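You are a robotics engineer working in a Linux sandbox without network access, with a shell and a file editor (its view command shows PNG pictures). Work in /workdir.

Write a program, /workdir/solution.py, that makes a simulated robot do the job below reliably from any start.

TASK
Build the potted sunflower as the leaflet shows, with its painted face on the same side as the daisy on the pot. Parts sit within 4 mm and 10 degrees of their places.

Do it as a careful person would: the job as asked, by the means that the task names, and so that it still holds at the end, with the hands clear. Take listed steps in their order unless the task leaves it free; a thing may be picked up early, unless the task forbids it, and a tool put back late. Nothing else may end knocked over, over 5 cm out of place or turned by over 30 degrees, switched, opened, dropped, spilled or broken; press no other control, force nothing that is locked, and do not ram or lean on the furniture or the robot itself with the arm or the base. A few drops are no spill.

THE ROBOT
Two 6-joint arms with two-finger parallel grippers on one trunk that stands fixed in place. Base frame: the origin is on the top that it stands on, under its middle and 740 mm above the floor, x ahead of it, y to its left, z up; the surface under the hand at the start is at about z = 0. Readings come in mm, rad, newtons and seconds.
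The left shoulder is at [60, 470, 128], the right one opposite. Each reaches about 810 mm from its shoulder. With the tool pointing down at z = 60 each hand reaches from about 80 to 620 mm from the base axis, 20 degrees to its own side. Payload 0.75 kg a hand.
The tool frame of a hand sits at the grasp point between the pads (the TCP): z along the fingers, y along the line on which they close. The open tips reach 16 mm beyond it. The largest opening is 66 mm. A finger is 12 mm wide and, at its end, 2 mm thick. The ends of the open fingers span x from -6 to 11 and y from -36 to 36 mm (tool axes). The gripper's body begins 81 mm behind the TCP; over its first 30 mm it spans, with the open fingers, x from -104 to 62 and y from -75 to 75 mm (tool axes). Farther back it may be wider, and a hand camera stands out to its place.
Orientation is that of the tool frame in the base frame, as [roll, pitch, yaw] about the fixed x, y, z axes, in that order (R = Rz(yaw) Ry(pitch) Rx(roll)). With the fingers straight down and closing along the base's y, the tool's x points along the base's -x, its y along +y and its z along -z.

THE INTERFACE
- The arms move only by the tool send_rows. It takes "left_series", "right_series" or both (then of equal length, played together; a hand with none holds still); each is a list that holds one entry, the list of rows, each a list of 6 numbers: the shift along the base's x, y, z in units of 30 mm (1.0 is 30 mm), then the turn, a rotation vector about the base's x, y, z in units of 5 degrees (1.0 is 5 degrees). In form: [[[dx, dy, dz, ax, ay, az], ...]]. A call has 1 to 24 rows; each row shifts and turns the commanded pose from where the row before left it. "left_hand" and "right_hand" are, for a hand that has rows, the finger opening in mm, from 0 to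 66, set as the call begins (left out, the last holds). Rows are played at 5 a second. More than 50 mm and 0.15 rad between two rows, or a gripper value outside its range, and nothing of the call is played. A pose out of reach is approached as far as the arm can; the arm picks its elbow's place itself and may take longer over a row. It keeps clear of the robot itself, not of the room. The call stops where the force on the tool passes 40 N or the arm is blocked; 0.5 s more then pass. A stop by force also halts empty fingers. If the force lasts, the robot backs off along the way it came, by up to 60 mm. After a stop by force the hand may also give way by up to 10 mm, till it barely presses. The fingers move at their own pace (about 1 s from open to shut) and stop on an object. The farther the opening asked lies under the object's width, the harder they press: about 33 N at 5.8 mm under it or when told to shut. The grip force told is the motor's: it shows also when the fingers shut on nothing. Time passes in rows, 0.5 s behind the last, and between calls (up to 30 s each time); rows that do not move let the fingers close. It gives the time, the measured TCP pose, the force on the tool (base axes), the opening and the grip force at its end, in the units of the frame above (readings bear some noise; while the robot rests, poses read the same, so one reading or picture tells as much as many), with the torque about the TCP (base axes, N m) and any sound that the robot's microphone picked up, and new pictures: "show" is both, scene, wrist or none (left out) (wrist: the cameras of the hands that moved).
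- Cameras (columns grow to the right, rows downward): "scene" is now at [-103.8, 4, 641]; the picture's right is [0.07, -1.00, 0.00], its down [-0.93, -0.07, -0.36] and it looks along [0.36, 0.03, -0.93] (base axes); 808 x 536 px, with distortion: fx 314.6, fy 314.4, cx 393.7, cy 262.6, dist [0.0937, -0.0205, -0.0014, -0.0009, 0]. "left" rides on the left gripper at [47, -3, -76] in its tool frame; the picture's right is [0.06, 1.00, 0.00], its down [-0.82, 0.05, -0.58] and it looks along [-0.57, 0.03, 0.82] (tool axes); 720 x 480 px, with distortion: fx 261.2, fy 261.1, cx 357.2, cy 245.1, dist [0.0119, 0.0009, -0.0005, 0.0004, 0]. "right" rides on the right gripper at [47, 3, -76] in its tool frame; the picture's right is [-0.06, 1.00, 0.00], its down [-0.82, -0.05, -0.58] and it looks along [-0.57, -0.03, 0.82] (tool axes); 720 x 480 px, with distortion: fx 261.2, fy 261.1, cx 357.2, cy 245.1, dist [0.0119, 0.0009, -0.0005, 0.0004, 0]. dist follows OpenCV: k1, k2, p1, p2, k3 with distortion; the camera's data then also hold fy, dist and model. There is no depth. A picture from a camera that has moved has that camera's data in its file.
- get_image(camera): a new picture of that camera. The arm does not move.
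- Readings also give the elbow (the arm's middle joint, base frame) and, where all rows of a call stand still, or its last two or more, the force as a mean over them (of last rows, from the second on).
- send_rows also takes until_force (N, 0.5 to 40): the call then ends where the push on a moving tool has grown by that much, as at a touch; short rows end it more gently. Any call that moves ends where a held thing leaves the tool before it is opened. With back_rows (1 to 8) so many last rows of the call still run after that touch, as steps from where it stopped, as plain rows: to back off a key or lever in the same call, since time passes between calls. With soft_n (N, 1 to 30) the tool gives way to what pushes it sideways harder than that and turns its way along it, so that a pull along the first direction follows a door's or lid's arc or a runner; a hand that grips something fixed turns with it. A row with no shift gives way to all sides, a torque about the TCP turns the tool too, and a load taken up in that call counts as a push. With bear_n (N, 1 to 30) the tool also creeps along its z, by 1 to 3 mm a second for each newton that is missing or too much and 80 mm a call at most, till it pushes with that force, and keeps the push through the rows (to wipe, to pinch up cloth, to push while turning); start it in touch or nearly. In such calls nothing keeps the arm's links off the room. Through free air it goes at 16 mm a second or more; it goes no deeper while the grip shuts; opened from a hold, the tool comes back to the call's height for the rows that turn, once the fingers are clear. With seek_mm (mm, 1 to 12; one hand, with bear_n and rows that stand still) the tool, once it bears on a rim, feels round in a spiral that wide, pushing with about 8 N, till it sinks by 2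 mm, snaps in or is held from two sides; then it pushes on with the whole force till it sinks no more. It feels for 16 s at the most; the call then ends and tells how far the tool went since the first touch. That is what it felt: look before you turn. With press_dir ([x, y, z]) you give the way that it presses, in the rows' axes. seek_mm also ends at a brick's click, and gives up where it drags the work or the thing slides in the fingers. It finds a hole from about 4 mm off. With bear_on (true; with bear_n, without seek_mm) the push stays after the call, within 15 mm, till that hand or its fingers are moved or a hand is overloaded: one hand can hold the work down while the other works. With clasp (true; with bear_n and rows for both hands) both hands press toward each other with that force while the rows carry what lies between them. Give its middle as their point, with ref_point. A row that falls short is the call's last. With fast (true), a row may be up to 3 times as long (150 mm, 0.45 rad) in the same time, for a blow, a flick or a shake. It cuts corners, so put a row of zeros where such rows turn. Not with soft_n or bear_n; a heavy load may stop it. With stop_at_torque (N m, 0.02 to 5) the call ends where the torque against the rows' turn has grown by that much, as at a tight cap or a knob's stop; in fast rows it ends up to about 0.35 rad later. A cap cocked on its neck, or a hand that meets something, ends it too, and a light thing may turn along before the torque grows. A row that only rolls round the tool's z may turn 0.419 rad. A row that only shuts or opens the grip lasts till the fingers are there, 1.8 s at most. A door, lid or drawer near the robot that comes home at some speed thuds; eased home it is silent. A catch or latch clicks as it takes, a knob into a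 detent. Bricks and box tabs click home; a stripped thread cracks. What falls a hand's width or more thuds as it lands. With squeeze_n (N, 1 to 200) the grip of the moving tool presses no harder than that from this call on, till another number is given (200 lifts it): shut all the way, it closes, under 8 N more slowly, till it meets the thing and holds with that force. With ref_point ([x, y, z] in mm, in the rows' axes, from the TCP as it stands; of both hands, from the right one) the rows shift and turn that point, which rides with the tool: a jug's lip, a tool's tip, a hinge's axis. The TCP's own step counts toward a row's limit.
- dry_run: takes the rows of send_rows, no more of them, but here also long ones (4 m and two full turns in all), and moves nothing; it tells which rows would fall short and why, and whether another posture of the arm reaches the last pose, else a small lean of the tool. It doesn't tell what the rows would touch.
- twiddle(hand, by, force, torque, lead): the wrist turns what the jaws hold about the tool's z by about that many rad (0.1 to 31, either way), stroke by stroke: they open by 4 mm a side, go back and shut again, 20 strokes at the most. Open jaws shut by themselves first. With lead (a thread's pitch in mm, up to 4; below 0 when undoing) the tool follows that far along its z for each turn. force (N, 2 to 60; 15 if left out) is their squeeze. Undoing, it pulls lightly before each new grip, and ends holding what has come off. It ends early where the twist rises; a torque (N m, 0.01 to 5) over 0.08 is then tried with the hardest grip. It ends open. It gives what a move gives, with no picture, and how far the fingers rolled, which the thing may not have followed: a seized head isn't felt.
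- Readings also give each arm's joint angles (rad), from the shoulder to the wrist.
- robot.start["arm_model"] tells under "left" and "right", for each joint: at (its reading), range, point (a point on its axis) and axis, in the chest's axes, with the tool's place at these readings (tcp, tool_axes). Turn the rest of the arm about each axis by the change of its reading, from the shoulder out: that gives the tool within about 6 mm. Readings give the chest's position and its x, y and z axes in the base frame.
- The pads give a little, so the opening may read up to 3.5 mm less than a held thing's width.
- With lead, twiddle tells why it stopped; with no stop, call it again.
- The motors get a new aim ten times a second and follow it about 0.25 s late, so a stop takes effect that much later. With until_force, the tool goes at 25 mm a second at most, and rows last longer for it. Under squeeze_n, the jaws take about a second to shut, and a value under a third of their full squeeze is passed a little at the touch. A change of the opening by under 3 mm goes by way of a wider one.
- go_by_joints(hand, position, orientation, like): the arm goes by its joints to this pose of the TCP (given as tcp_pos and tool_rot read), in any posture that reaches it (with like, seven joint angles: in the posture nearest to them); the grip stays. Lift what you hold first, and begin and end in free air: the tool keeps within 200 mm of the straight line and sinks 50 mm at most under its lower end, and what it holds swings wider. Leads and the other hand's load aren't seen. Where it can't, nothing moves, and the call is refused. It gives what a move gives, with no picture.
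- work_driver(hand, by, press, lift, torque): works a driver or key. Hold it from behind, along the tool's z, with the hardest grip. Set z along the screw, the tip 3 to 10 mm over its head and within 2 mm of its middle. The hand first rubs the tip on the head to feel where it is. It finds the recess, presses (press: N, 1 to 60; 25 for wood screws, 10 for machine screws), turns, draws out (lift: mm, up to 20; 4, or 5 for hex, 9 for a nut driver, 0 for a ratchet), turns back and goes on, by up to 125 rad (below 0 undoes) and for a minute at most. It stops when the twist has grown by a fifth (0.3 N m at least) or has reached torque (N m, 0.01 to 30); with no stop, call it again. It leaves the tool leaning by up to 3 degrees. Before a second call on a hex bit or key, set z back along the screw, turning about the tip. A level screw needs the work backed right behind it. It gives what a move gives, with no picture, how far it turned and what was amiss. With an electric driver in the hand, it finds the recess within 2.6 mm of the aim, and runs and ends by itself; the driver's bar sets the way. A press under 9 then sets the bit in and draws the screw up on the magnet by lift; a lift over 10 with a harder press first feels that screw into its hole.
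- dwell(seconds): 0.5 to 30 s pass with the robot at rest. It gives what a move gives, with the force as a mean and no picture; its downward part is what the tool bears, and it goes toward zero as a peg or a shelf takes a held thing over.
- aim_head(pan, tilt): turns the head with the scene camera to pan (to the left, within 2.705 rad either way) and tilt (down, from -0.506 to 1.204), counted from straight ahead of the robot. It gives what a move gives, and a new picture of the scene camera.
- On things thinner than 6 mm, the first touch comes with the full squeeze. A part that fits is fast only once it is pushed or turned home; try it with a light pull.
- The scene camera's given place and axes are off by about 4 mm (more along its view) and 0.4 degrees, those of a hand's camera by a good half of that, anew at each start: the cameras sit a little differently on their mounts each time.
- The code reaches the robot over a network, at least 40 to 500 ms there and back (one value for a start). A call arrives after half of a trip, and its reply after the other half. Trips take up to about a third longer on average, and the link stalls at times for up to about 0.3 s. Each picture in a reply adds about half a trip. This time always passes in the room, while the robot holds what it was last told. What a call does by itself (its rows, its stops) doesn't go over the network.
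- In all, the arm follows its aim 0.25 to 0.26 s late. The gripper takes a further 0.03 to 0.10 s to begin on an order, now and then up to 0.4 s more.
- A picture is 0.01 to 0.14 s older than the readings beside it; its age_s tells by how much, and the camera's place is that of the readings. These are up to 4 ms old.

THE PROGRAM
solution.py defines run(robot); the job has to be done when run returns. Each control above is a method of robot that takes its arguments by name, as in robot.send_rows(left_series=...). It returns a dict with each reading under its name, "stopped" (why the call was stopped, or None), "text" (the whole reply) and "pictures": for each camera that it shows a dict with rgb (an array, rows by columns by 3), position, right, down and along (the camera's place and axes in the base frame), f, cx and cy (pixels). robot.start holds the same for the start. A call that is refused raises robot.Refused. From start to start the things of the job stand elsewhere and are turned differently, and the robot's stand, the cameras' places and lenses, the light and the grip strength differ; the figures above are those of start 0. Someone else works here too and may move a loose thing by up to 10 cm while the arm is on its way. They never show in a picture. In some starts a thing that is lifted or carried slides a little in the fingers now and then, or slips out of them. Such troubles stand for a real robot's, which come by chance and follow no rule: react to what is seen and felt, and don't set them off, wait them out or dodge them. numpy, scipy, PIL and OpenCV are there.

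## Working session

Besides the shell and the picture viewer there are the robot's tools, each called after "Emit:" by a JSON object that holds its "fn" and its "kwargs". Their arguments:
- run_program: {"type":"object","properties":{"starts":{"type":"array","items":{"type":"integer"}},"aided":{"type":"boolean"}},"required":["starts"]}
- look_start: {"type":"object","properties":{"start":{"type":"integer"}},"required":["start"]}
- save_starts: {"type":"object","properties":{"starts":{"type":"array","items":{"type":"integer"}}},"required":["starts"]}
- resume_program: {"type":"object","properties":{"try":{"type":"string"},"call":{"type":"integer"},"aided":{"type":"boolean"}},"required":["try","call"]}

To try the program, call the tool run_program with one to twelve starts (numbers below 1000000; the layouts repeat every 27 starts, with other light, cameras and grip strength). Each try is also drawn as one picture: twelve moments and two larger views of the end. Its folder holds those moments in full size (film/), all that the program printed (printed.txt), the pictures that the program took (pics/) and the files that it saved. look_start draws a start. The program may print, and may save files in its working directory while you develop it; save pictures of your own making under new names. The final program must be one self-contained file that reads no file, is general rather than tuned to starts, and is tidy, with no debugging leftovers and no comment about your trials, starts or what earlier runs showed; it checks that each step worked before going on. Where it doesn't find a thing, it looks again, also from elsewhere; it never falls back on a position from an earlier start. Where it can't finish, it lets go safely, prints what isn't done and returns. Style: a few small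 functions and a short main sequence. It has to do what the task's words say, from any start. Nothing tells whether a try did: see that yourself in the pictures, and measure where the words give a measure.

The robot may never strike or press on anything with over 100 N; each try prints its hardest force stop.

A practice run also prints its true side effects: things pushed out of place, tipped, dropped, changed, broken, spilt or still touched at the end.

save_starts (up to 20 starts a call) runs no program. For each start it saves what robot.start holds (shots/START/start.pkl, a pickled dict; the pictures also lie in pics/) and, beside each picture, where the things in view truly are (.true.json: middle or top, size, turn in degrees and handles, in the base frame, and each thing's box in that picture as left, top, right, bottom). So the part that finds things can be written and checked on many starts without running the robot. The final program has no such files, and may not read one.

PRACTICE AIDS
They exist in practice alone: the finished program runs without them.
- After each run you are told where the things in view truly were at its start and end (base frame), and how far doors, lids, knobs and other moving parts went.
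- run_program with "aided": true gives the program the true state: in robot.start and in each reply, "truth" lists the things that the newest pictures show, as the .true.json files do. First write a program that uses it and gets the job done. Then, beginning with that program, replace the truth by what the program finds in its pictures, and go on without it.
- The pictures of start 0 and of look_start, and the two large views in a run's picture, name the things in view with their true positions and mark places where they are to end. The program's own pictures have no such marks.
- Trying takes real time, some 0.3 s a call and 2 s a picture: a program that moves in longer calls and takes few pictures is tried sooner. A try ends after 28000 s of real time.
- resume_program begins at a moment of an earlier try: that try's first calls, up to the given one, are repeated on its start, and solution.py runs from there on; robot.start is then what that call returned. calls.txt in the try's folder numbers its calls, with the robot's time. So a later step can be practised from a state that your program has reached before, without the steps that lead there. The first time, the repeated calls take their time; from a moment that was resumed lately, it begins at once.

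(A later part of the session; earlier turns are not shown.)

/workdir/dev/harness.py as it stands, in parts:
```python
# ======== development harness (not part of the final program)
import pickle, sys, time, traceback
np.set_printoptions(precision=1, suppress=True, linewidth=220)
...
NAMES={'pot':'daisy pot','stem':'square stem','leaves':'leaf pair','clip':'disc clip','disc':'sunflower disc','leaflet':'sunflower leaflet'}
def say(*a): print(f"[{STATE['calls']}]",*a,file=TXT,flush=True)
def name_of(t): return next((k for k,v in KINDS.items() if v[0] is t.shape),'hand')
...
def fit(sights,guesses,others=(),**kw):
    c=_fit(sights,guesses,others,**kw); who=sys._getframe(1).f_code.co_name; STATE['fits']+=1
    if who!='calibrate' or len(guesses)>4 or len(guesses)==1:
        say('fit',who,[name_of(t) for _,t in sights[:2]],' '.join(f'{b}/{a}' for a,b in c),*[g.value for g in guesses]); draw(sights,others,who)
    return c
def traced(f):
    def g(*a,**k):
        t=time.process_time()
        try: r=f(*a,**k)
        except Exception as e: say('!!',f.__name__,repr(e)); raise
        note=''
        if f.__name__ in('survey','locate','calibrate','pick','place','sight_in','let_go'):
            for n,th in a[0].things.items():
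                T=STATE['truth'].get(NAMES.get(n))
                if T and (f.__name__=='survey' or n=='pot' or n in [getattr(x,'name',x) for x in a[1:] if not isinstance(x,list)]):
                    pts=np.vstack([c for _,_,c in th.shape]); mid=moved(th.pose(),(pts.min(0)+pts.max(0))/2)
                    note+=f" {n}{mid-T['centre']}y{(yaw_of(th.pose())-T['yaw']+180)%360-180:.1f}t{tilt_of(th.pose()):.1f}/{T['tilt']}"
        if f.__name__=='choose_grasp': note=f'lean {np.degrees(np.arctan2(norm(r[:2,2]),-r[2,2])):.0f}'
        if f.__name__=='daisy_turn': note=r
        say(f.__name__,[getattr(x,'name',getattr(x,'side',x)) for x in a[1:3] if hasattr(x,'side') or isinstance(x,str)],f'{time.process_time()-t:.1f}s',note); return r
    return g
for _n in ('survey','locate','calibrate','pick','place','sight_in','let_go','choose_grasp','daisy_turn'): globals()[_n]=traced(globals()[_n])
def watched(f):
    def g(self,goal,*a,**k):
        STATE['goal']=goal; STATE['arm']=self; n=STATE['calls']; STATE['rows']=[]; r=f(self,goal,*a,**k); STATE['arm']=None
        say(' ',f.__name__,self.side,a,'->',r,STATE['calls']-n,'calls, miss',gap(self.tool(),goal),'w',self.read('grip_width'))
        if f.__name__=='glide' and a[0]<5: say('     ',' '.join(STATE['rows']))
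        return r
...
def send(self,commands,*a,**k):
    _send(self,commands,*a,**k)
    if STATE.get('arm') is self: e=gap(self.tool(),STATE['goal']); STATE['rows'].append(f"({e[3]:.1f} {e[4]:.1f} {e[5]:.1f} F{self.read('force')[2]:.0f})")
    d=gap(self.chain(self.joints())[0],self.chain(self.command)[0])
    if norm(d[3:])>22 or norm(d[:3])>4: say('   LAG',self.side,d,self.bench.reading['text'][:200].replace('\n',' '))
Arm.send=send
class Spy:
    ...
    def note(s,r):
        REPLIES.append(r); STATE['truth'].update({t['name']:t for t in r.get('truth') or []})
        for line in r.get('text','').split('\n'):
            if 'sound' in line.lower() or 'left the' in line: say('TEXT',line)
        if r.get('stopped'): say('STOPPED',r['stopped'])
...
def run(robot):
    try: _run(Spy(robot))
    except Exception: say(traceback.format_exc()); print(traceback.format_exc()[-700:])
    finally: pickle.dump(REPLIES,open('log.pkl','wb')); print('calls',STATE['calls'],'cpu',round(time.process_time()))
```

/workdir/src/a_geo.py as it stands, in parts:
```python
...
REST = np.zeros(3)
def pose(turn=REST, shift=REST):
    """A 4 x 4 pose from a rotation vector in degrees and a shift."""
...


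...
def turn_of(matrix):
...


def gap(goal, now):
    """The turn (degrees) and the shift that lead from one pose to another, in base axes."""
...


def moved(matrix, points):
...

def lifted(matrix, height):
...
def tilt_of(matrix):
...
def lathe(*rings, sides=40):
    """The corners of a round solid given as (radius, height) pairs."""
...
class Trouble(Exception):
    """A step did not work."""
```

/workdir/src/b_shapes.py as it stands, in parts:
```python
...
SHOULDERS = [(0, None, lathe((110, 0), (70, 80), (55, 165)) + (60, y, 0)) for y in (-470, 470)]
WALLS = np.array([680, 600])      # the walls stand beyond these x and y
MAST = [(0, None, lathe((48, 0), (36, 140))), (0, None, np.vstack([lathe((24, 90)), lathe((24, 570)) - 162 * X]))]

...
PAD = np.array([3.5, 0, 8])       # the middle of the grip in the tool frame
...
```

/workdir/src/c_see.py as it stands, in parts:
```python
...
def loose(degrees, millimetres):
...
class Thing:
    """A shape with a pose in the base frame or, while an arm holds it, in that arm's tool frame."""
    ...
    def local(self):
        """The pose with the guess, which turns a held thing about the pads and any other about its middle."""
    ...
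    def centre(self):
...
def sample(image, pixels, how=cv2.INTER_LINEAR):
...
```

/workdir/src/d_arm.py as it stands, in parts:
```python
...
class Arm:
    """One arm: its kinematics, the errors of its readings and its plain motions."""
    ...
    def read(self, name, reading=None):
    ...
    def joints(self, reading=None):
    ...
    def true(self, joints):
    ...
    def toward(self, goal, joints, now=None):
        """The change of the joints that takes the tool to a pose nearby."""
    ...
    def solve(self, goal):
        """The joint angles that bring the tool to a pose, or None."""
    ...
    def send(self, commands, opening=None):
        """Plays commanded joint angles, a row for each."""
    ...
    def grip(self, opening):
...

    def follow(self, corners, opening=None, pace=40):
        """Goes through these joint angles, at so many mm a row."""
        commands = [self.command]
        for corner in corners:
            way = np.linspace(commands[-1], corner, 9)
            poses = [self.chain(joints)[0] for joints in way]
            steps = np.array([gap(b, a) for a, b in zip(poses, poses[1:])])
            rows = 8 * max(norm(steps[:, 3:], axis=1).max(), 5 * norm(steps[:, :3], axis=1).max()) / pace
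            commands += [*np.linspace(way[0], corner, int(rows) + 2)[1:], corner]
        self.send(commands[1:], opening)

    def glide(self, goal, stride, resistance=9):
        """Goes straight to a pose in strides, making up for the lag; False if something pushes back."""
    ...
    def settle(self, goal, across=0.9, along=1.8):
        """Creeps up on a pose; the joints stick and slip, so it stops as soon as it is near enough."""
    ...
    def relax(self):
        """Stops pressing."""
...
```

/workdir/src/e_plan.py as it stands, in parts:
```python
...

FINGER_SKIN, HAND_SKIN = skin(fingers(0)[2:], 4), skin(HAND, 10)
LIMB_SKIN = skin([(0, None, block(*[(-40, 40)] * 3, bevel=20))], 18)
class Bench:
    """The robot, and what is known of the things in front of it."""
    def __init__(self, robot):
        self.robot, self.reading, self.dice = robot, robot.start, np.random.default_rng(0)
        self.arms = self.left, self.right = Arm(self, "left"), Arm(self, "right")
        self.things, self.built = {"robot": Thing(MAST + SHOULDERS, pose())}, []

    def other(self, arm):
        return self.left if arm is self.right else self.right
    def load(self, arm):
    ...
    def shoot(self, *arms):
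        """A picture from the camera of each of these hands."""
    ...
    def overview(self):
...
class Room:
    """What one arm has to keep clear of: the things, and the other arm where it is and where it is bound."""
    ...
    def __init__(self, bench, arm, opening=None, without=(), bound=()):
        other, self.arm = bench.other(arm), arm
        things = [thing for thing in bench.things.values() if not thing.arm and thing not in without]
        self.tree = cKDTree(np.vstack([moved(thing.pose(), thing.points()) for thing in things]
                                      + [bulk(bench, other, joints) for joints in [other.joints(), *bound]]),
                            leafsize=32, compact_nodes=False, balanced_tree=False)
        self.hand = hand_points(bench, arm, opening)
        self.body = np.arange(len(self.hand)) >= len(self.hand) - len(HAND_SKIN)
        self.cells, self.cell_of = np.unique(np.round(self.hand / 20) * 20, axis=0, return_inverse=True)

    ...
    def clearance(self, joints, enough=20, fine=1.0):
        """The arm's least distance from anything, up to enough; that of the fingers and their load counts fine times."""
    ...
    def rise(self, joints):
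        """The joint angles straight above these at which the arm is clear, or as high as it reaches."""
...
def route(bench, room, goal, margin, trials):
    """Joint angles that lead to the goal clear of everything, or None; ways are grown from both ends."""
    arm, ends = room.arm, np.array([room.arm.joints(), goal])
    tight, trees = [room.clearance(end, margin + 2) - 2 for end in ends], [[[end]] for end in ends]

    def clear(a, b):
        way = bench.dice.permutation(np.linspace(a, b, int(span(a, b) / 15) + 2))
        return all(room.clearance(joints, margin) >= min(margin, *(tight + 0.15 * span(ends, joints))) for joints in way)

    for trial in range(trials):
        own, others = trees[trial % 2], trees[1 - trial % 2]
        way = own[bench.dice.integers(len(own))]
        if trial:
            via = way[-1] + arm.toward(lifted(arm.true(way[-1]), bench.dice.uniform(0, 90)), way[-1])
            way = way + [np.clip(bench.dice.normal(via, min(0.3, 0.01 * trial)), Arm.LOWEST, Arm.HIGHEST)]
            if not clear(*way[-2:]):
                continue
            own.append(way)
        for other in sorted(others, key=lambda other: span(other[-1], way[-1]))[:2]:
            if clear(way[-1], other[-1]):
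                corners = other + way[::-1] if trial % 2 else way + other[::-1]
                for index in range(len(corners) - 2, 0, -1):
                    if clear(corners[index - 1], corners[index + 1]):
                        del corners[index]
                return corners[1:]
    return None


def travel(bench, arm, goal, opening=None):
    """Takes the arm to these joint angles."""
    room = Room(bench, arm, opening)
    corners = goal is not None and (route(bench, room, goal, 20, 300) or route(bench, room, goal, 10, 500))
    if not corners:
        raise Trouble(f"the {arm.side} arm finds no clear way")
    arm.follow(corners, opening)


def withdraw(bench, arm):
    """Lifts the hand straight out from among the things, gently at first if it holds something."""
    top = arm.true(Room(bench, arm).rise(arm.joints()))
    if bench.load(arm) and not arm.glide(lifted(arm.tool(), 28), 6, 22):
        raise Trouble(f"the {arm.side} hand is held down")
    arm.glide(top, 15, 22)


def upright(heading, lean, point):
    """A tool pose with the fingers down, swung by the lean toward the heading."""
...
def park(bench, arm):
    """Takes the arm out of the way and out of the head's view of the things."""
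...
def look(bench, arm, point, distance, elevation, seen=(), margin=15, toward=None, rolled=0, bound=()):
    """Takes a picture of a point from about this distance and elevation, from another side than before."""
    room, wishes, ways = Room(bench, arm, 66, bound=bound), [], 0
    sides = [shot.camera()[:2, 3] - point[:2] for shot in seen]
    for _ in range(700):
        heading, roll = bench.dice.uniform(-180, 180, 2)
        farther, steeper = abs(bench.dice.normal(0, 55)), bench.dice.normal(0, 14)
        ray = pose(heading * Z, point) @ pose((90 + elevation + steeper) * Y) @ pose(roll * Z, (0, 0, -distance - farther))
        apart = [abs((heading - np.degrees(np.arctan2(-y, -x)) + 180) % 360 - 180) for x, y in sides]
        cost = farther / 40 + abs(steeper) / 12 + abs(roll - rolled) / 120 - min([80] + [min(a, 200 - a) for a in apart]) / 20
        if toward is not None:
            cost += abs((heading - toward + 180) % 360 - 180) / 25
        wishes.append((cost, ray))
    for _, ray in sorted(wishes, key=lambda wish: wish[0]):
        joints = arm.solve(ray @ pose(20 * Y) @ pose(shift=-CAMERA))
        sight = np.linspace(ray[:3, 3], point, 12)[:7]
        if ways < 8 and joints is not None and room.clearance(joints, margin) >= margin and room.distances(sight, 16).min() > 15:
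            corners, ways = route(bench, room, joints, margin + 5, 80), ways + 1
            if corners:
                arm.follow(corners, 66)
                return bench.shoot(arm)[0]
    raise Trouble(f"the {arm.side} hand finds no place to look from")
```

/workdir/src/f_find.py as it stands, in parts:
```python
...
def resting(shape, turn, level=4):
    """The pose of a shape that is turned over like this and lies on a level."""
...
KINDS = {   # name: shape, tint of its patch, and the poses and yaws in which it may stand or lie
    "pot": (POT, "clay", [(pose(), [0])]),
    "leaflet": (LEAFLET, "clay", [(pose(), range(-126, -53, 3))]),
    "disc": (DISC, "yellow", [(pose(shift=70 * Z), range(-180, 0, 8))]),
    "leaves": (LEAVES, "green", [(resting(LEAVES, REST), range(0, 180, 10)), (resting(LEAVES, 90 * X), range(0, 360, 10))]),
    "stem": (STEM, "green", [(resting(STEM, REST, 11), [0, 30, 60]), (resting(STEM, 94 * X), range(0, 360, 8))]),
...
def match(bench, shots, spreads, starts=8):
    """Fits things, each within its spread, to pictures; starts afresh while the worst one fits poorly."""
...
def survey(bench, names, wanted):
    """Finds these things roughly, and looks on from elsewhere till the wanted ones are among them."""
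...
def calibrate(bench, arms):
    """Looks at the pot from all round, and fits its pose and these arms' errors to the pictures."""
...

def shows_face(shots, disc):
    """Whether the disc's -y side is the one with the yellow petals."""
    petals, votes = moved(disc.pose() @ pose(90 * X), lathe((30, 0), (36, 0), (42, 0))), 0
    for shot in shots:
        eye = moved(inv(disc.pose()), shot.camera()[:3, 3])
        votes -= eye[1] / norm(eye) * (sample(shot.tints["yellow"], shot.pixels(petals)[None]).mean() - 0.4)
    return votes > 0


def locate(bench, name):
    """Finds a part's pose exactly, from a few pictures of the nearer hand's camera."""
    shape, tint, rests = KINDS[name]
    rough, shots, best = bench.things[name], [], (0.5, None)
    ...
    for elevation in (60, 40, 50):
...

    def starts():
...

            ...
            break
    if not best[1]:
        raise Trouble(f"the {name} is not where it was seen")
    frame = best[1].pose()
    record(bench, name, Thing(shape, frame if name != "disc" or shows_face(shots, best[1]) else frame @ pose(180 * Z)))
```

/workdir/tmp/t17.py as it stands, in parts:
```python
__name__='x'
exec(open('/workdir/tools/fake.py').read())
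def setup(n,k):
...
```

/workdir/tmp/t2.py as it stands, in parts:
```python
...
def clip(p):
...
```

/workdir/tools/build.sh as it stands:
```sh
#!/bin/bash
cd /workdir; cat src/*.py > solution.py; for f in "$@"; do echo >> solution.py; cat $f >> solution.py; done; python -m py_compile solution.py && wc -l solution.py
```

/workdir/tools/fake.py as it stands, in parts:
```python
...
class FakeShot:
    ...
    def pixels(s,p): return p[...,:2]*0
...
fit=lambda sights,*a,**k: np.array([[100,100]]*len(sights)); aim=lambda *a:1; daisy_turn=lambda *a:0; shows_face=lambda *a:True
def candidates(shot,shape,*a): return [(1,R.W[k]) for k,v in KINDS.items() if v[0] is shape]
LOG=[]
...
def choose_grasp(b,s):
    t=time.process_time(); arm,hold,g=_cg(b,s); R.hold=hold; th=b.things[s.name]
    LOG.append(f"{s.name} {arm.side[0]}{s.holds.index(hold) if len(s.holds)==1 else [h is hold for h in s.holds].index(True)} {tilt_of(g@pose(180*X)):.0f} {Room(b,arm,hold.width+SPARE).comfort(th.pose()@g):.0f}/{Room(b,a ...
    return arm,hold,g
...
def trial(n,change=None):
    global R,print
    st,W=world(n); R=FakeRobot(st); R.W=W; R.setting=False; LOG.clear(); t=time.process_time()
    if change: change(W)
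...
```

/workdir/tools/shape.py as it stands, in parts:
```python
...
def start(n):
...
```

View /workdir/tmp/m.png

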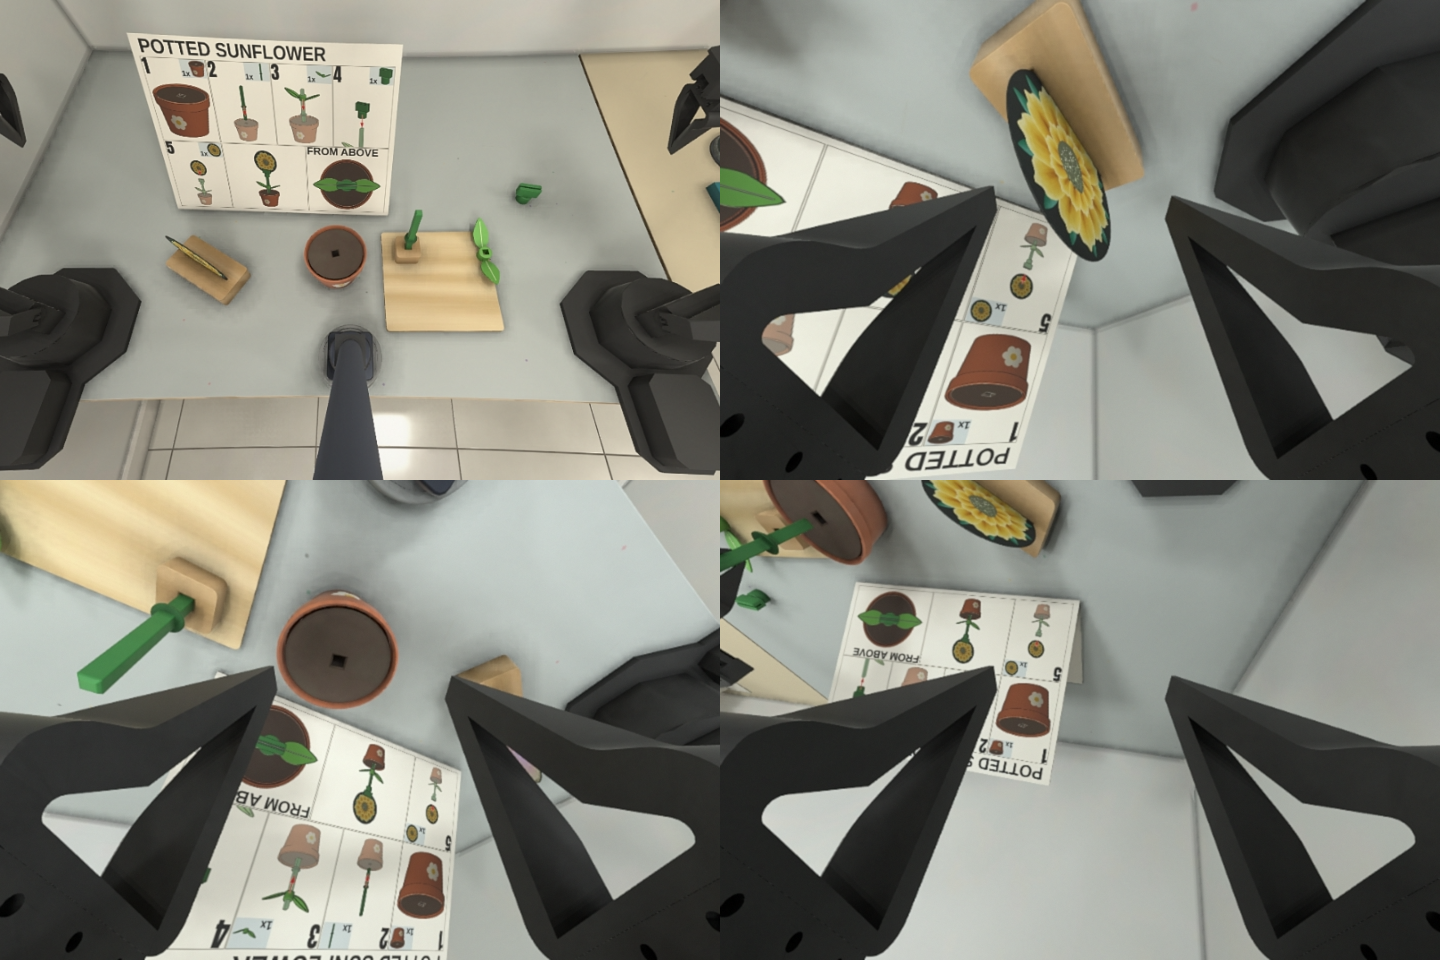

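```bash
cd /workdir; python - <<'E'
p='/workdir/src/b_shapes.py'; s=open(p).read()
s=s.replace('WALLS = np.array([680, 600])      # the walls stand beyond these x and y\n',''); open(p,'w').write(s)
p='/workdir/src/e_plan.py'; s=open(p).read()
s=s.replace('''pose())}, []
''','''pose())}, []
        self.walls = np.array([680, 595])      # the walls stand beyond these x and y
''').replace('WALLS','self.walls').replace('other, self.arm = bench.other(arm), arm','other, self.arm, self.walls = bench.other(arm), arm, bench.walls')
open(p,'w').write(s)
p='/workdir/src/f_find.py'; s=open(p).read()
s=s.replace('''def shows_face(''','''def find_wall(bench):
    """Finds the dark seam between the bench and the wall on the left."""
    shot, ys = bench.shoot(bench.left)[0], np.arange(560, 700)
    strip = np.array([[[x, y, 0] for y in ys] for x in range(200, 360, 5)])
    profile = np.median(sample(shot.tints["dark"], shot.pixels(strip)), axis=0)
    ridge = gaussian_filter1d(profile, 2) - gaussian_filter1d(profile, 12)
    if ridge.max() > 0.05:
        bench.walls[1] = ys[np.argmax(ridge)] - 5


def shows_face(''')
s=s.replace('''    if not best[1]:
        raise Trouble(f"the {name} is not where it was seen")
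''','''    if not best[1]:
        del bench.things[name]
        raise Trouble(f"the {name} is not where it was seen")
''').replace('''frame @ pose(180 * Z)))
''','''frame @ pose(180 * Z)))
    return shots
''')
open(p,'w').write(s)
E
cat > src/g_build.py <<'E'


# ---------------------------------------------------------------- building

Hold = collections.namedtuple("Hold", "point headings width back turns worth", defaults=[3])
Step = collections.namedtuple("Step", "name base entry seat holds")
QUARTERS = np.outer((0, 180, 90, 270), Z)
STEPS = [   # the part's height in its base's frame at entry and when seated, and how it may be gripped and turned
    Step("stem", "pot", 72, 37, [Hold(105 * Z, (0, 90, 180, 270), 10, 0, QUARTERS)]),
    Step("leaves", "stem", 150, 64, [Hold(11.5 * Z, (0, 180), 24, 0, QUARTERS[:2]), Hold(11.5 * Z, (0, 180), 24, 4, QUARTERS[:2])]),
    Step("clip", "stem", 150, 134, [Hold(30 * Z, (0, 180), 15.5, 0, QUARTERS[:2]), Hold(30 * Z, (90, 270), 39.4, 3, QUARTERS[:2], 2)]),
    Step("disc", "clip", 101, 84, [Hold(REST, (0, 180), 1.2, 6, [REST]), Hold(REST, (0, 180), 1.2, 6, np.outer((6, -6, 20, -20, 40, -40), Y), 0.5)]),
]
IN_HAND = [1.5, 6, 4, 3, 0.6, 3]      # a held part slides and turns between the pads, but hardly any other way
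ON_PLANT = [1.5, 1.5, 1, 4, 4, 3]
HOVER = 20                            # how high a part waits over its entry
SPARE = 16                            # how much wider than a part the fingers open


def seat_of(bench, step):
    return bench.things[step.base].pose() @ pose(shift=step.seat * Z)


def on_plant(bench, name):
    return name in bench.things and norm((bench.things[name].centre() - bench.things["pot"].centre())[:2]) < 20


def grasps(bench, step):
    """Yields ways to grip a part, the plainest first, each after marks for the room that it leaves."""
    thing, seat = bench.things[step.name], seat_of(bench, step)
    arms = sorted(bench.arms, key=lambda arm: norm(arm.shoulder - thing.centre()))
    for hold, arm in itertools.product(step.holds, arms):
        here, there = Room(bench, arm, hold.width + SPARE), Room(bench, arm, hold.width + SPARE, [thing])
        tools = [upright(heading, lean, hold.point) @ pose(shift=-PAD - hold.back * Z)
                 for heading in hold.headings for lean in range(-90, 91, 5)]
        for tool in sorted(tools, key=lambda tool: (thing.pose() @ tool)[2, 2] + tool[2, 2]):
            picking = min(here.comfort(thing.pose() @ tool) // 4, 3)
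            for turn in hold.turns if picking > 0 else []:
                placing = there.comfort(seat @ pose(turn) @ tool, step.entry - step.seat + HOVER + 3) // 4
                yield (np.clip(placing, 0, min(picking, hold.worth)), picking), arm, hold, tool, turn


def choose_grasp(bench, step):
    """The arm, hold and tool pose to take a part by; turns the part's frame to the way it is to be seated."""
    options = []
    for option in grasps(bench, step):
        options.append(option)
        if option[0][0] == 3:
            break
    if not options:
        raise Trouble(f"no grasp of the {step.name} leaves room")
    _, arm, hold, tool, turn = max(options, key=lambda option: option[0][0] or option[0][1] / 10)
    thing = bench.things[step.name]
    bench.things[step.name] = Thing(thing.shape, thing.pose() @ pose(-turn))
    return arm, hold, pose(turn) @ tool


def pick(bench, step):
    """Takes a part up, and checks that it is in the hand."""
    for arm in bench.arms:
        if norm(arm.shoulder - bench.things[step.name].centre()) > 560:
            park(bench, arm)
    arm, hold, grasp = choose_grasp(bench, step)
    thing = bench.things[step.name]
    park(bench, bench.other(arm))
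    above = Room(bench, arm, hold.width + SPARE).rise(arm.solve(thing.pose() @ grasp))
    travel(bench, arm, above, 66)
    arm.settle(arm.true(above), 2, 5)
    if match(bench, bench.shoot(arm), {thing: [1] * 6}, 1) < 0.35:
        raise Trouble(f"the {step.name} was moved")
    tool = thing.pose() @ grasp
    arm.grip(hold.width + SPARE)
    if not arm.glide(lifted(tool, 2), 12):
        raise Trouble(f"the fingers met something above the {step.name}")
    arm.settle(tool)
    arm.grip(0)
    if not hold.width - 4.5 < arm.read("grip_width") < hold.width + 2:
        arm.grip(hold.width + SPARE)
        raise Trouble(f"the fingers missed the {step.name}")
    frame = inv(arm.tool()) @ thing.pose()
    bench.things[step.name] = Thing(thing.shape, pose(shift=-moved(frame, hold.point)[1] * Y) @ frame, arm)
    withdraw(bench, arm)


def let_go(bench, name):
    thing = bench.things[name]
    thing.arm.relax()
    bench.things[name] = Thing(thing.shape, thing.pose())
    thing.arm.grip(min(66, thing.arm.read("grip_width") + SPARE))
    withdraw(bench, thing.arm)


def set_down(bench, name):
    """Puts the held part on a free, plain spot of the bench: upright if it can stand so, else tipped."""
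    thing = bench.things[name]
    arm, shot = thing.arm, bench.overview()
    room, options = Room(bench, arm), []
    for _ in range(300):
        spot = np.r_[bench.dice.uniform((60, -330), (330, 330)), 0]
        tip = bench.dice.choice([0, 90]) if name in ("leaves", "clip") else 90
        tool = pose(bench.dice.uniform(0, 360) * Z, spot) @ resting(thing.shape, tip * X, 20) @ inv(thing.local())
        if np.ptp(sample(shot.tints["dark"], shot.pixels(spot + lathe((10, 0), (20, 0), (30, 0)))[None])) < 0.25:
            options.append((room.comfort(tool) - tip / 12, tool))
    comfort, tool = max(options, key=lambda option: option[0], default=(0, None))
    if comfort > 0:
        travel(bench, arm, arm.solve(lifted(tool, 10)))
    arm.glide(lifted(arm.tool(), -arm.tool()[2, 3]), 5, 6)
    let_go(bench, name)


def sight_in(bench, step, shots):
    """Fits a part and its base to these pictures, so that each is known relative to the other."""
    part, base = bench.things[step.name], bench.things[step.base]
    for shot in shots:
        if shot.arm is not part.arm:
            shot.slack.spread = loose(0.4, 3).spread
    spreads = {part: IN_HAND if part.arm else ON_PLANT, base: [0.3, 0.3, 1, 4, 4, 3] if step.base == "pot" else ON_PLANT}
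    if match(bench, shots, spreads) < 0.45:
        raise Trouble(f"the {step.name} or the {step.base} is not where it should be")


def is_seated(bench, step, shots):
    sight_in(bench, step, shots)
    misses = [inv(seat_of(bench, step) @ pose(turn)) @ bench.things[step.name].pose() for turn in step.holds[0].turns]
    return any(norm(miss[:3, 3]) < 3.2 and norm(turn_of(miss)) < 7 for miss in misses)


def place(bench, step):
    """Brings the held part over its base, lines it up under the other hand's eye and pushes it home."""
    held, base = bench.things[step.name], bench.things[step.base]
    arm, watcher = held.arm, bench.other(held.arm)

    def tool_at(height):
        return base.pose() @ pose(shift=height * Z) @ inv(held.local())

    if step.name != "disc":
        match(bench, bench.shoot(arm), {held: IN_HAND})
    way = [arm.solve(tool_at(height)) for height in (step.entry + HOVER, step.entry, step.seat)]
    if any(joints is None for joints in way):
        set_down(bench, step.name)
        raise Trouble(f"the {step.name} has to be gripped anew")
    travel(bench, arm, way[0])
    arm.settle(tool_at(step.entry + HOVER - 3), 2, 4)
    mouth, shots = moved(base.pose(), (step.entry - 60 * (step.name == "disc")) * Z), []
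    for _ in range(2):
        shots.append(look(bench, watcher, mouth, 150, 30 if step.base == "pot" else 10, shots, 12, bound=way))
    sight_in(bench, step, shots + bench.shoot(arm))
    for _ in range(3):
        arm.glide(tool_at(step.entry + 5), 8)
        arm.settle(tool_at(step.entry + 4), 0.7, 2)
        sight_in(bench, step, shots + bench.shoot(watcher, arm))
        arm.settle(tool_at(step.entry + 3), 0.45, 2)
        if arm.glide(tool_at(step.entry - 8), 2, 7) and gap(arm.tool(), tool_at(step.entry))[5] < -4:
            break
    else:
        raise Trouble(f"the {step.name} does not go in")
    arm.glide(tool_at(step.seat + 3), 7, 10)
    arm.glide(tool_at(step.seat - 25), 3, 10)
    let_go(bench, step.name)
    return bench.shoot(watcher, arm)


def restack(bench):
    for step in STEPS[:len(bench.built)]:
        bench.things[step.name] = Thing(KINDS[step.name][0], seat_of(bench, step))


def refresh(bench, name):
    """Looks over the bench again; if the pot has been moved, finds it and the plant on it anew."""
    for arm in bench.arms:
        park(bench, arm)
    pot = bench.things["pot"]
    fixed = bench.built + [key for key, thing in bench.things.items() if thing.arm or key == name and on_plant(bench, key)]
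    survey(bench, [key for key in KINDS if key not in fixed], ["pot", name])
    if norm(bench.things["pot"].centre() - pot.centre()) < 12:
        bench.things["pot"] = pot
    else:
        restack(bench)
        calibrate(bench, [arm for arm in bench.arms if not bench.load(arm)])
        restack(bench)


def add(bench, step):
    """Gets one part onto the plant."""
    refresh(bench, step.name)
    if not bench.things[step.name].arm:
        shots = locate(bench, step.name)
        if on_plant(bench, step.name) and is_seated(bench, step, shots):
            return
        pick(bench, step)
    if not is_seated(bench, step, place(bench, step)):
        raise Trouble(f"the {step.name} does not sit right")


def prepare(bench):
    """Finds everything and calibrates both arms."""
    survey(bench, ["leaflet"], [])
    for arm in bench.arms:
        park(bench, arm)
    survey(bench, list(KINDS), ["pot"])
    calibrate(bench, bench.arms)
    find_wall(bench)


def recover(bench):
    """Forgets a part that has left the fingers, and gets both hands out from among the things."""
    for name, thing in bench.things.items():
        if thing.arm and thing.arm.read("grip_width") < 3 and name != "disc":
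            bench.things[name] = Thing(thing.shape, thing.pose())
    for arm in bench.arms:
        if Room(bench, arm).clearance(arm.joints()) < 12:
            arm.relax()
            withdraw(bench, arm)


def persist(bench, job, *arguments):
    """Does a job, clearing up and trying again after any trouble."""
    for attempt in range(8):
        try:
            if attempt:
                recover(bench)
            return job(bench, *arguments)
        except Trouble as trouble:
            print(f"{trouble}; trying again")
    raise Trouble("too many tries have failed")


def run(robot):
    bench = Bench(robot)
    try:
        persist(bench, prepare)
        for step in STEPS:
            persist(bench, add, step)
            bench.built.append(step.name)
    except Trouble as trouble:
        print(f"{trouble}; not built: {', '.join(step.name for step in STEPS[len(bench.built):])}")
    for arm in bench.arms:
        park(bench, arm)
E
python - <<'E'
p='/workdir/tools/fake.py'; s=open(p).read()
s=s.replace("def candidates(shot,shape,*a)","def find_wall(b): b.walls[1]=598 if R.n in (2,7,17,21,4,20,16) else 640\ndef candidates(shot,shape,*a)").replace("R.W=W; R.setting","R.W=W; R.n=n; R.setting").replace("s.entry-s.seat+30","s.entry-s.seat+23")
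s=s.replace("{s.holds.index(hold) if len(s.holds)==1 else [h is hold for h in s.holds].index(True)}","{[h is hold for h in s.holds].index(True)}")
open(p,'w').write(s)
E
(python tools/fake.py $(seq 0 2 26) > tmp/f0.txt 2>&1 &  python tools/fake.py $(seq 1 2 26) > tmp/f1.txt 2>&1; wait); sort -n tmp/f0.txt tmp/f1.txt | cut -c1-400
```

```text
         ~~~^^^
         ~~~^^^
    try: run(R)
    try: run(R)
  File "/workdir/tools/fake.py", line 75, in trial
  File "/workdir/tools/fake.py", line 75, in trial
  File "src", line 1138, in run
  File "src", line 1138, in run
  File "src", line 683, in travel
  File "src", line 683, in travel
  File "src", line 704, in park
  File "src", line 704, in park
 0 t591 c294 p69 cpu32 | stem r0 0 14/16 | leaves r0 30 13/13 | clip r0 5 12/13 | disc l0 5 15/16
Trouble: the left arm finds no clear way
Trouble: the left arm finds no clear way
 1 t571 c290 p69 cpu33 | stem r0 5 13/12 | leaves r1 20 16/13 | clip r0 40 10/16 | disc l0 0 15/15
 2 t534 c281 p69 cpu39 | stem r0 0 16/16 | leaves r1 20 16/13 | clip r0 5 9/10 | disc l0 5 15/13 | Traceback (most recent call last):
 3 t537 c280 p69 cpu24 | stem r0 5 12/13 | leaves r0 30 13/13 | clip r0 10 11/9 | disc l0 0 15/16
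 4 t564 c288 p69 cpu33 | stem r0 0 16/16 | leaves r1 20 13/13 | clip r0 0 9/16 | disc l0 25 15/14 | Traceback (most recent call last):
 5 t745 c401 p90 cpu43 | stem r0 10 16/16 | leaves r1 0 5/-1 | SETDOWN | <the leaves has to be gripped anew; trying again> | leaves r1 15 4/-1 | SETDOWN | <the leaves has to be gripped anew; trying again> | leaves r1 0 4/-1 | SETDOWN | <the leaves has to be gripped anew; trying again> | leaves r1 35 4/8 | clip r1 15 16/16 | disc l0 0 15/16
 6 t535 c283 p69 cpu22 | stem r0 0 14/14 | leaves r0 20 11/9 | clip r0 5 12/9 | disc l0 5 15/15
 7 t554 c282 p69 cpu29 | stem r0 0 16/16 | leaves r1 20 14/13 | clip r0 0 13/16 | disc l0 10 15/13
 8 t592 c296 p72 cpu29 | stem r0 15 16/16 | <the left hand finds no place to look from; trying again> | leaves r1 20 14/13 | clip r0 20 10/16 | disc l0 0 15/16
 9 t550 c285 p69 cpu20 | stem r0 10 14/16 | leaves r1 20 16/13 | clip r0 15 11/16 | disc l0 0 15/13
10 t574 c292 p69 cpu20 | stem r0 5 16/16 | leaves r0 30 12/13 | clip r0 20 11/16 | disc l0 0 15/16
11 t548 c284 p69 cpu22 | stem r0 5 13/16 | leaves r1 20 16/13 | clip r0 15 11/16 | disc l0 0 15/13
12 t571 c288 p69 cpu31 | stem r0 5 16/16 | leaves r0 30 13/13 | clip r0 20 11/11 | disc l0 0 15/16
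13 t547 c283 p69 cpu27 | stem r0 0 13/16 | leaves r1 20 16/13 | clip r0 5 12/16 | disc l0 5 15/16
14 t555 c285 p69 cpu29 | stem r0 5 16/14 | leaves r0 5 6/6 | clip r0 10 11/16 | disc l0 5 15/16
15 t550 c285 p69 cpu29 | stem r0 0 16/16 | leaves r0 30 13/13 | clip r0 0 13/8 | disc l0 10 15/16
16 t558 c286 p69 cpu26 | stem r0 5 16/16 | leaves r1 20 14/13 | clip r0 15 11/16 | disc l0 0 15/12
17 t595 c304 p72 cpu35 | stem r0 0 16/16 | <the left hand finds no place to look from; trying again> | leaves r0 30 13/13 | clip r0 0 13/16 | disc l0 55 4/14
18 t439 c182 p63 cpu29 | stem r0 0 14/12 | <no grasp of the leaves leaves room; trying again> | <no grasp of the leaves leaves room; trying again> | <no grasp of the leaves leaves room; trying again> | <no grasp of the leaves leaves room; trying again> | <no grasp of the leaves leaves room; trying again> | <no grasp of the leaves leaves room; trying again> | <no grasp of the leaves leaves room; tr
19 t539 c281 p69 cpu25 | stem r0 5 16/16 | leaves r1 20 16/13 | clip r0 10 11/16 | disc l0 5 15/16
20 t546 c284 p69 cpu44 | stem r0 0 14/16 | leaves r1 20 16/13 | clip r0 0 13/16 | disc l0 5 15/13
21 t541 c283 p69 cpu31 | stem r0 0 16/16 | leaves r1 20 16/13 | clip r0 0 13/16 | disc l0 15 15/16
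22 t563 c284 p69 cpu25 | stem r0 0 16/16 | leaves r1 20 16/13 | clip r0 5 12/9 | disc l0 10 15/12
23 t546 c284 p69 cpu26 | stem r0 0 14/14 | leaves r1 20 14/13 | clip r0 5 12/10 | disc l0 30 15/13
24 t570 c287 p69 cpu27 | stem r0 5 15/14 | leaves r1 20 16/13 | clip r0 10 11/9 | disc l0 0 15/16
25 t568 c287 p69 cpu27 | stem r0 0 16/14 | leaves r1 20 16/13 | clip r0 10 11/16 | disc l0 5 15/16
26 t577 c297 p72 cpu22 | stem r0 10 16/16 | <the left hand finds no place to look from; trying again> | leaves r0 30 13/13 | clip r0 15 11/16 | disc l0 0 15/14
```

```bash
cd /workdir; cat > tmp/t18.py <<'E'
__name__='x'
exec(open('/workdir/tools/fake.py').read())
_route=route; RL=[]
def route(b,room,goal,margin,trials):
    r=_route(b,room,goal,margin,trials); RL.append((len(r) if r else 0)); return r
_look=look
def look(b,arm,point,distance,elevation,seen=(),*a,**k):
    RL.clear(); t=R.t; c=time.process_time()
    try:
        s=_look(b,arm,point,distance,elevation,seen,*a,**k); d=s.cam[:3,3]-point
        if 'bound' in k: LOG.append(f'L{RL} d{norm(d):.0f} e{np.degrees(np.arcsin(d[2]/norm(d))):.0f} h{np.degrees(np.arctan2(d[1],d[0])):.0f} t{R.t-t:.0f}')
        return s
    except Trouble: LOG.append(f'FAIL{RL} seen{len(seen)}'); raise
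for n in map(int,sys.argv[1:]): trial(n)
E
python tmp/t18.py 8 26 > tmp/f0.txt & python tmp/t18.py 17 13 > tmp/f1.txt; wait; cat tmp/f0.txt tmp/f1.txt
```

```text
 8 t592 c296 p72 cpu36 | stem r0 15 16/16 | L[3] d157 e28 h45 t11 | FAIL[0, 0, 0, 0, 0, 0, 0, 0] seen1 | <the left hand finds no place to look from; trying again> | L[4] d190 e30 h172 t14 | L[0, 0, 6] d200 e22 h61 t12 | leaves r1 20 14/13 | L[1] d156 e6 h61 t8 | L[0, 5] d164 e13 h159 t16 | clip r0 20 10/16 | L[0, 4] d154 e6 h163 t12 | L[5] d164 e13 h65 t14 | disc l0 0 15/16 | L[2] d158 e11 h-20 t9 | L[4] d175 e8 h-132 t15
26 t577 c297 p72 cpu32 | stem r0 10 16/16 | L[2] d158 e18 h101 t6 | FAIL[0, 0, 0, 0, 0, 0, 0, 0] seen1 | <the left hand finds no place to look from; trying again> | L[0, 3] d167 e27 h176 t12 | L[0, 4] d181 e32 h95 t15 | leaves r0 30 13/13 | L[1] d153 e4 h79 t8 | L[4] d153 e3 h171 t14 | clip r0 15 11/16 | L[3] d164 e13 h114 t8 | L[0, 3] d158 e6 h-175 t10 | disc l0 0 15/14 | L[1] d164 e9 h-87 t5 | L[3] d167 e14 h-43 t8
17 t595 c304 p72 cpu37 | stem r0 0 16/16 | L[3] d160 e32 h100 t8 | FAIL[0, 0, 0, 0, 0, 0, 0, 0] seen1 | <the left hand finds no place to look from; trying again> | L[2] d161 e33 h38 t8 | L[6] d178 e24 h143 t11 | leaves r0 30 13/13 | L[4] d158 e9 h136 t10 | L[0, 0, 4] d191 e14 h55 t9 | clip r0 0 13/16 | L[1] d192 e12 h63 t6 | L[4] d175 e7 h149 t12 | disc l0 55 4/14 | L[2] d154 e11 h-5 t8 | L[2] d162 e8 h-89 t6
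13 t547 c283 p69 cpu26 | stem r0 0 13/16 | L[2] d181 e29 h70 t6 | L[5] d177 e31 h155 t14 | leaves r1 20 16/13 | L[0, 1] d167 e7 h50 t8 | L[4] d163 e8 h168 t12 | clip r0 5 12/16 | L[1] d151 e9 h65 t6 | L[0, 6] d164 e10 h155 t16 | disc l0 5 15/16 | L[1] d166 e12 h-13 t8 | L[0, 4] d151 e9 h-94 t16
```

```bash
cd /workdir; python - <<'E'
p='/workdir/src/e_plan.py'; s=open(p).read()
s=s.replace('''            via = way[-1] + arm.toward(lifted(arm.true(way[-1]), bench.dice.uniform(0, 90)), way[-1])
            way = way + [np.clip(bench.dice.normal(via, min(0.3, 0.01 * trial)), Arm.LOWEST, Arm.HIGHEST)]
''','''            tool, (up, back) = arm.true(way[-1]), bench.dice.uniform(-30, 110, 2).clip(0)
            via = way[-1] + arm.toward(lifted(tool @ pose(shift=-back * Z), up), way[-1])
            way = way + [np.clip(bench.dice.normal(via, min(0.2, 0.005 * trial)), Arm.LOWEST, Arm.HIGHEST)]
''')
s=s.replace('''def travel(bench, arm, goal, opening=None):
    """Takes the arm to these joint angles."""
    room = Room(bench, arm, opening)
''','''def travel(bench, arm, goal):
    """Takes the arm to these joint angles."""
    room = Room(bench, arm)
''').replace('    arm.follow(corners, opening)\n','    arm.follow(corners)\n').replace('arm.follow(corners, 66)','arm.follow(corners)')
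s=s.replace('''    arm.glide(top, 15, 22)
''','''    arm.glide(top, 15, 22)
    if not bench.load(arm):
        arm.grip(OPEN)
''')
s=s.replace('room, wishes, ways = Room(bench, arm, 66, bound=bound), [], 0','room, staying, wishes, ways = Room(bench, arm), Room(bench, arm, bound=bound), [], 0').replace('room.clearance(joints, margin) >= margin and room.distances','staying.clearance(joints, margin) >= margin and room.distances')
s=s.replace('FINGER_SKIN, HAND_SKIN =','OPEN = 66\nFINGER_SKIN, HAND_SKIN =',1)
open(p,'w').write(s)
p='/workdir/src/d_arm.py'; s=open(p).read()
s=s.replace('def follow(self, corners, opening=None, pace=40)','def follow(self, corners, pace=40)').replace('self.send(commands[1:], opening)','self.send(commands[1:])')
open(p,'w').write(s)
p='/workdir/src/g_build.py'; s=open(p).read()
s=s.replace('travel(bench, arm, above, 66)','travel(bench, arm, above)').replace('min(66, ','min(OPEN, ')
s=s.replace('''    for _ in range(2):
        shots.append(look(bench, watcher, mouth, 150, 30 if step.base == "pot" else 10, shots, 12, bound=way))''','''    for bound in ([], way):
        shots.append(look(bench, watcher, mouth, 150, 30 if step.base == "pot" else 10, shots, 12, bound=bound))''')
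s=s.replace('''            arm.relax()
            withdraw(bench, arm)
''','''            arm.relax()
            withdraw(bench, arm)
        elif not bench.load(arm):
            arm.grip(OPEN)
''').replace('''Room(bench, arm).clearance(arm.joints()) < 12''','''Room(bench, arm, None if bench.load(arm) else OPEN).clearance(arm.joints()) < 12 or Room(bench, arm).clearance(arm.joints()) < 12''')
open(p,'w').write(s)
E
python tmp/t18.py 8 26 2 > tmp/f0.txt & python tmp/t18.py 17 13 4 > tmp/f1.txt; wait; cat tmp/f0.txt tmp/f1.txt; python - <<'E'
import pickle
print([ (pickle.load(open(f'/workdir/shots/{n}/start.pkl','rb'))['left_grip_width'],pickle.load(open(f'/workdir/shots/{n}/start.pkl','rb'))['right_grip_width']) for n in range(27)])
E
```

```text
 8 t560 c288 p69 cpu29 | stem r0 15 16/16 | L[3] d167 e27 h142 t8 | L[5] d160 e41 h65 t12 | leaves r1 20 14/13 | L[1] d155 e10 h70 t8 | L[4] d163 e8 h168 t10 | clip r0 20 10/16 | L[1] d151 e9 h65 t6 | L[4] d158 e9 h-179 t13 | disc l0 0 15/16 | L[2] d159 e7 h-34 t7 | L[0, 0, 0, 4] d152 e-2 h-126 t15
26 t552 c293 p69 cpu22 | stem r0 10 16/16 | L[2] d180 e30 h77 t9 | L[2] d182 e31 h172 t9 | leaves r0 30 13/13 | L[2] d154 e9 h157 t7 | L[5] d173 e9 h60 t12 | clip r0 15 11/16 | L[2] d154 e11 h36 t8 | L[5] d176 e11 h145 t12 | disc l0 0 15/14 | L[2] d165 e10 h-157 t6 | L[2] d167 e9 h-44 t9
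 2 t541 c283 p69 cpu27 | stem r0 0 16/16 | L[0, 0, 2] d178 e31 h123 t9 | L[3] d209 e33 h38 t14 | leaves r1 20 16/13 | L[1] d168 e10 h44 t6 | L[0, 4] d167 e5 h137 t10 | clip r0 5 9/10 | L[1] d156 e14 h60 t5 | L[3] d150 e13 h140 t10 | disc l0 5 15/13 | L[3] d157 e6 h-38 t8 | L[0, 0, 0, 0, 0, 0, 3] d159 e3 h-134 t10
17 t591 c299 p69 cpu28 | stem r0 0 16/16 | L[2] d158 e30 h34 t8 | L[3] d169 e22 h144 t21 | leaves r0 30 13/13 | L[1] d155 e10 h70 t9 | L[4] d183 e14 h153 t13 | clip r0 0 13/16 | L[2] d160 e9 h109 t9 | L[3] d156 e7 h39 t15 | disc r0 55 13/16 | L[1] d153 e6 h75 t6 | L[2] d168 e14 h5 t6
13 t546 c285 p69 cpu26 | stem r0 0 13/16 | L[2] d168 e33 h66 t6 | L[0, 3] d177 e31 h155 t12 | leaves r1 20 16/13 | L[1] d155 e10 h70 t9 | L[3] d163 e8 h168 t11 | clip r0 5 12/16 | L[1] d151 e9 h65 t6 | L[4] d163 e8 h172 t13 | disc l0 5 15/16 | L[3] d153 e11 h-149 t9 | L[3] d170 e6 h-47 t11
 4 t572 c291 p69 cpu21 | stem r0 0 16/16 | L[1] d181 e29 h70 t5 | L[3] d165 e29 h151 t13 | leaves r1 20 13/13 | L[1] d168 e10 h47 t6 | L[0, 2] d198 e11 h133 t11 | clip r0 0 9/16 | L[0, 1] d159 e10 h89 t6 | L[3] d157 e11 h32 t10 | disc l0 25 15/14 | L[1] d165 e11 h-76 t6 | L[1] d192 e10 h-140 t6
[(66.0, 66.2), (66.0, 66.0), (66.1, 65.9), (66.0, 65.8), (65.9, 65.9), (65.9, 66.0), (66.0, 65.7), (66.0, 66.2), (66.0, 65.7), (66.3, 66.0), (66.1, 66.1), (66.1, 66.2), (65.7, 65.9), (65.7, 65.9), (66.3, 66.0), (66.1, 66.0), (66.1, 66.1), (66.0, 65.9), (65.9, 66.1), (65.6, 66.1), (66.2, 66.1), (65.8, 65.8), (65.9, 66.1), (66.0, 65.9), (66.0, 66.1), (65.8, 65.9), (66.1, 65.9)]
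```

```bash
cd /workdir; python - <<'E'
p='/workdir/src/e_plan.py'; s=open(p).read()
s=s.replace('''    if bench.load(arm) and not arm.glide(lifted(arm.tool(), 28), 6, 22):''','''    if bench.load(arm) and not arm.glide(lifted(arm.tool(), min(28, gap(top, arm.tool())[5])), 6, 22):''')
open(p,'w').write(s)
p='/workdir/src/g_build.py'; s=open(p).read()
a=s.index('        if Room(bench, arm, None if'); b=s.index('def persist')
s=s[:a]+'''        if arm.read("grip_width") < OPEN - 5:
            arm.relax()
            withdraw(bench, arm)


'''+s[b:]
open(p,'w').write(s)
p='/workdir/dev/harness.py'; s=open(p).read()
s=s.replace("if f.__name__ in('survey','locate','calibrate','pick','place','sight_in','let_go'):","if f.__name__ in('survey','locate','calibrate','pick','sight_in','let_go'):")
s=s.replace("if T and (f.__name__=='survey' or n=='pot' or n in [getattr(x,'name',x) for x in a[1:] if not isinstance(x,list)]):","if T and (f.__name__=='survey' or (n=='pot' and f.__name__=='calibrate') or n in [getattr(x,k,x) for x in a[1:] if not isinstance(x,list) for k in ('name','base')]):")
s=s.replace("if f.__name__=='choose_grasp': note=f'lean {np.degrees(np.arctan2(norm(r[:2,2]),-r[2,2])):.0f}'","""if f.__name__=='choose_grasp': note=f'{r[0].side} width {r[1].width} back {r[1].back} worth {r[1].worth} lean {tilt_of(r[2]@pose(180*X)):.0f}'
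        if f.__name__=='find_wall': note=a[0].walls
        if f.__name__=='is_seated': m=inv(seat_of(a[0],a[1]))@a[0].things[a[1].name].pose(); note=f'{r} {m[:3,3]} {turn_of(m)}'
        if f.__name__=='shows_face': note=r""")
s=s.replace("'choose_grasp','daisy_turn')","'choose_grasp','daisy_turn','find_wall','is_seated','shows_face','set_down','recover','add','prepare')")
s=s.replace("say(f.__name__,[getattr(x,'name',getattr(x,'side',x)) for x in a[1:3] if hasattr(x,'side') or isinstance(x,str)]","say(f.__name__,[getattr(x,'name',x) for x in a[1:2] if hasattr(x,'name') or isinstance(x,str)]")
s=s.replace("if f.__name__=='glide' and a[0]<5:","if f.__name__=='glide' and a[0]<8:")
s=s.replace("REPLIES.append(r); STATE['truth'].update({t['name']:t for t in r.get('truth') or []})","""REPLIES.append(r); STATE['t']=r.get('t',0)
        for t in r.get('truth') or []:
            o=STATE['truth'].get(t['name'])
            if o and (norm(np.subtract(o['centre'],t['centre']))>2.5 or abs((o['yaw']-t['yaw']+180)%360-180)>2.5 or abs(o['tilt']-t['tilt'])>2.5): say('   TRUTH',t['name'],o['centre'],o['yaw'],o['tilt'],'->',t['centre'],t['yaw'],t['tilt'])
            STATE['truth'][t['name']]=t""")
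s=s.replace("""            if 'sound' in line.lower() or 'left the' in line: say('TEXT',line)""","""            if not re.match(r'(t:|left_|right_|chest|head pan|left joints|right joints|stops so far|hardest press|stopped)',line): say('TEXT',line)""")
s=s.replace("import pickle, sys,","import re, pickle, sys,").replace("""print(f"[{STATE['calls']}]",*a""","""print(f"[{STATE['calls']} {STATE.get('t',0):.0f}s]",*a""")
s=s.replace("who=sys._getframe(1).f_code.co_name;","who=sys._getframe(1).f_code.co_name; who=sys._getframe(2).f_code.co_name if who=='match' else who;")
s=s.replace("self.bench.reading['text'][:200].replace('\\n',' '))","self.joints()*100)")
s=s.replace("print('calls',STATE['calls'],","print('t',STATE['t'],'calls',STATE['calls'],")
open(p,'w').write(s)
E
tools/build.sh dev/harness.py
```

```text
1226 solution.py
```

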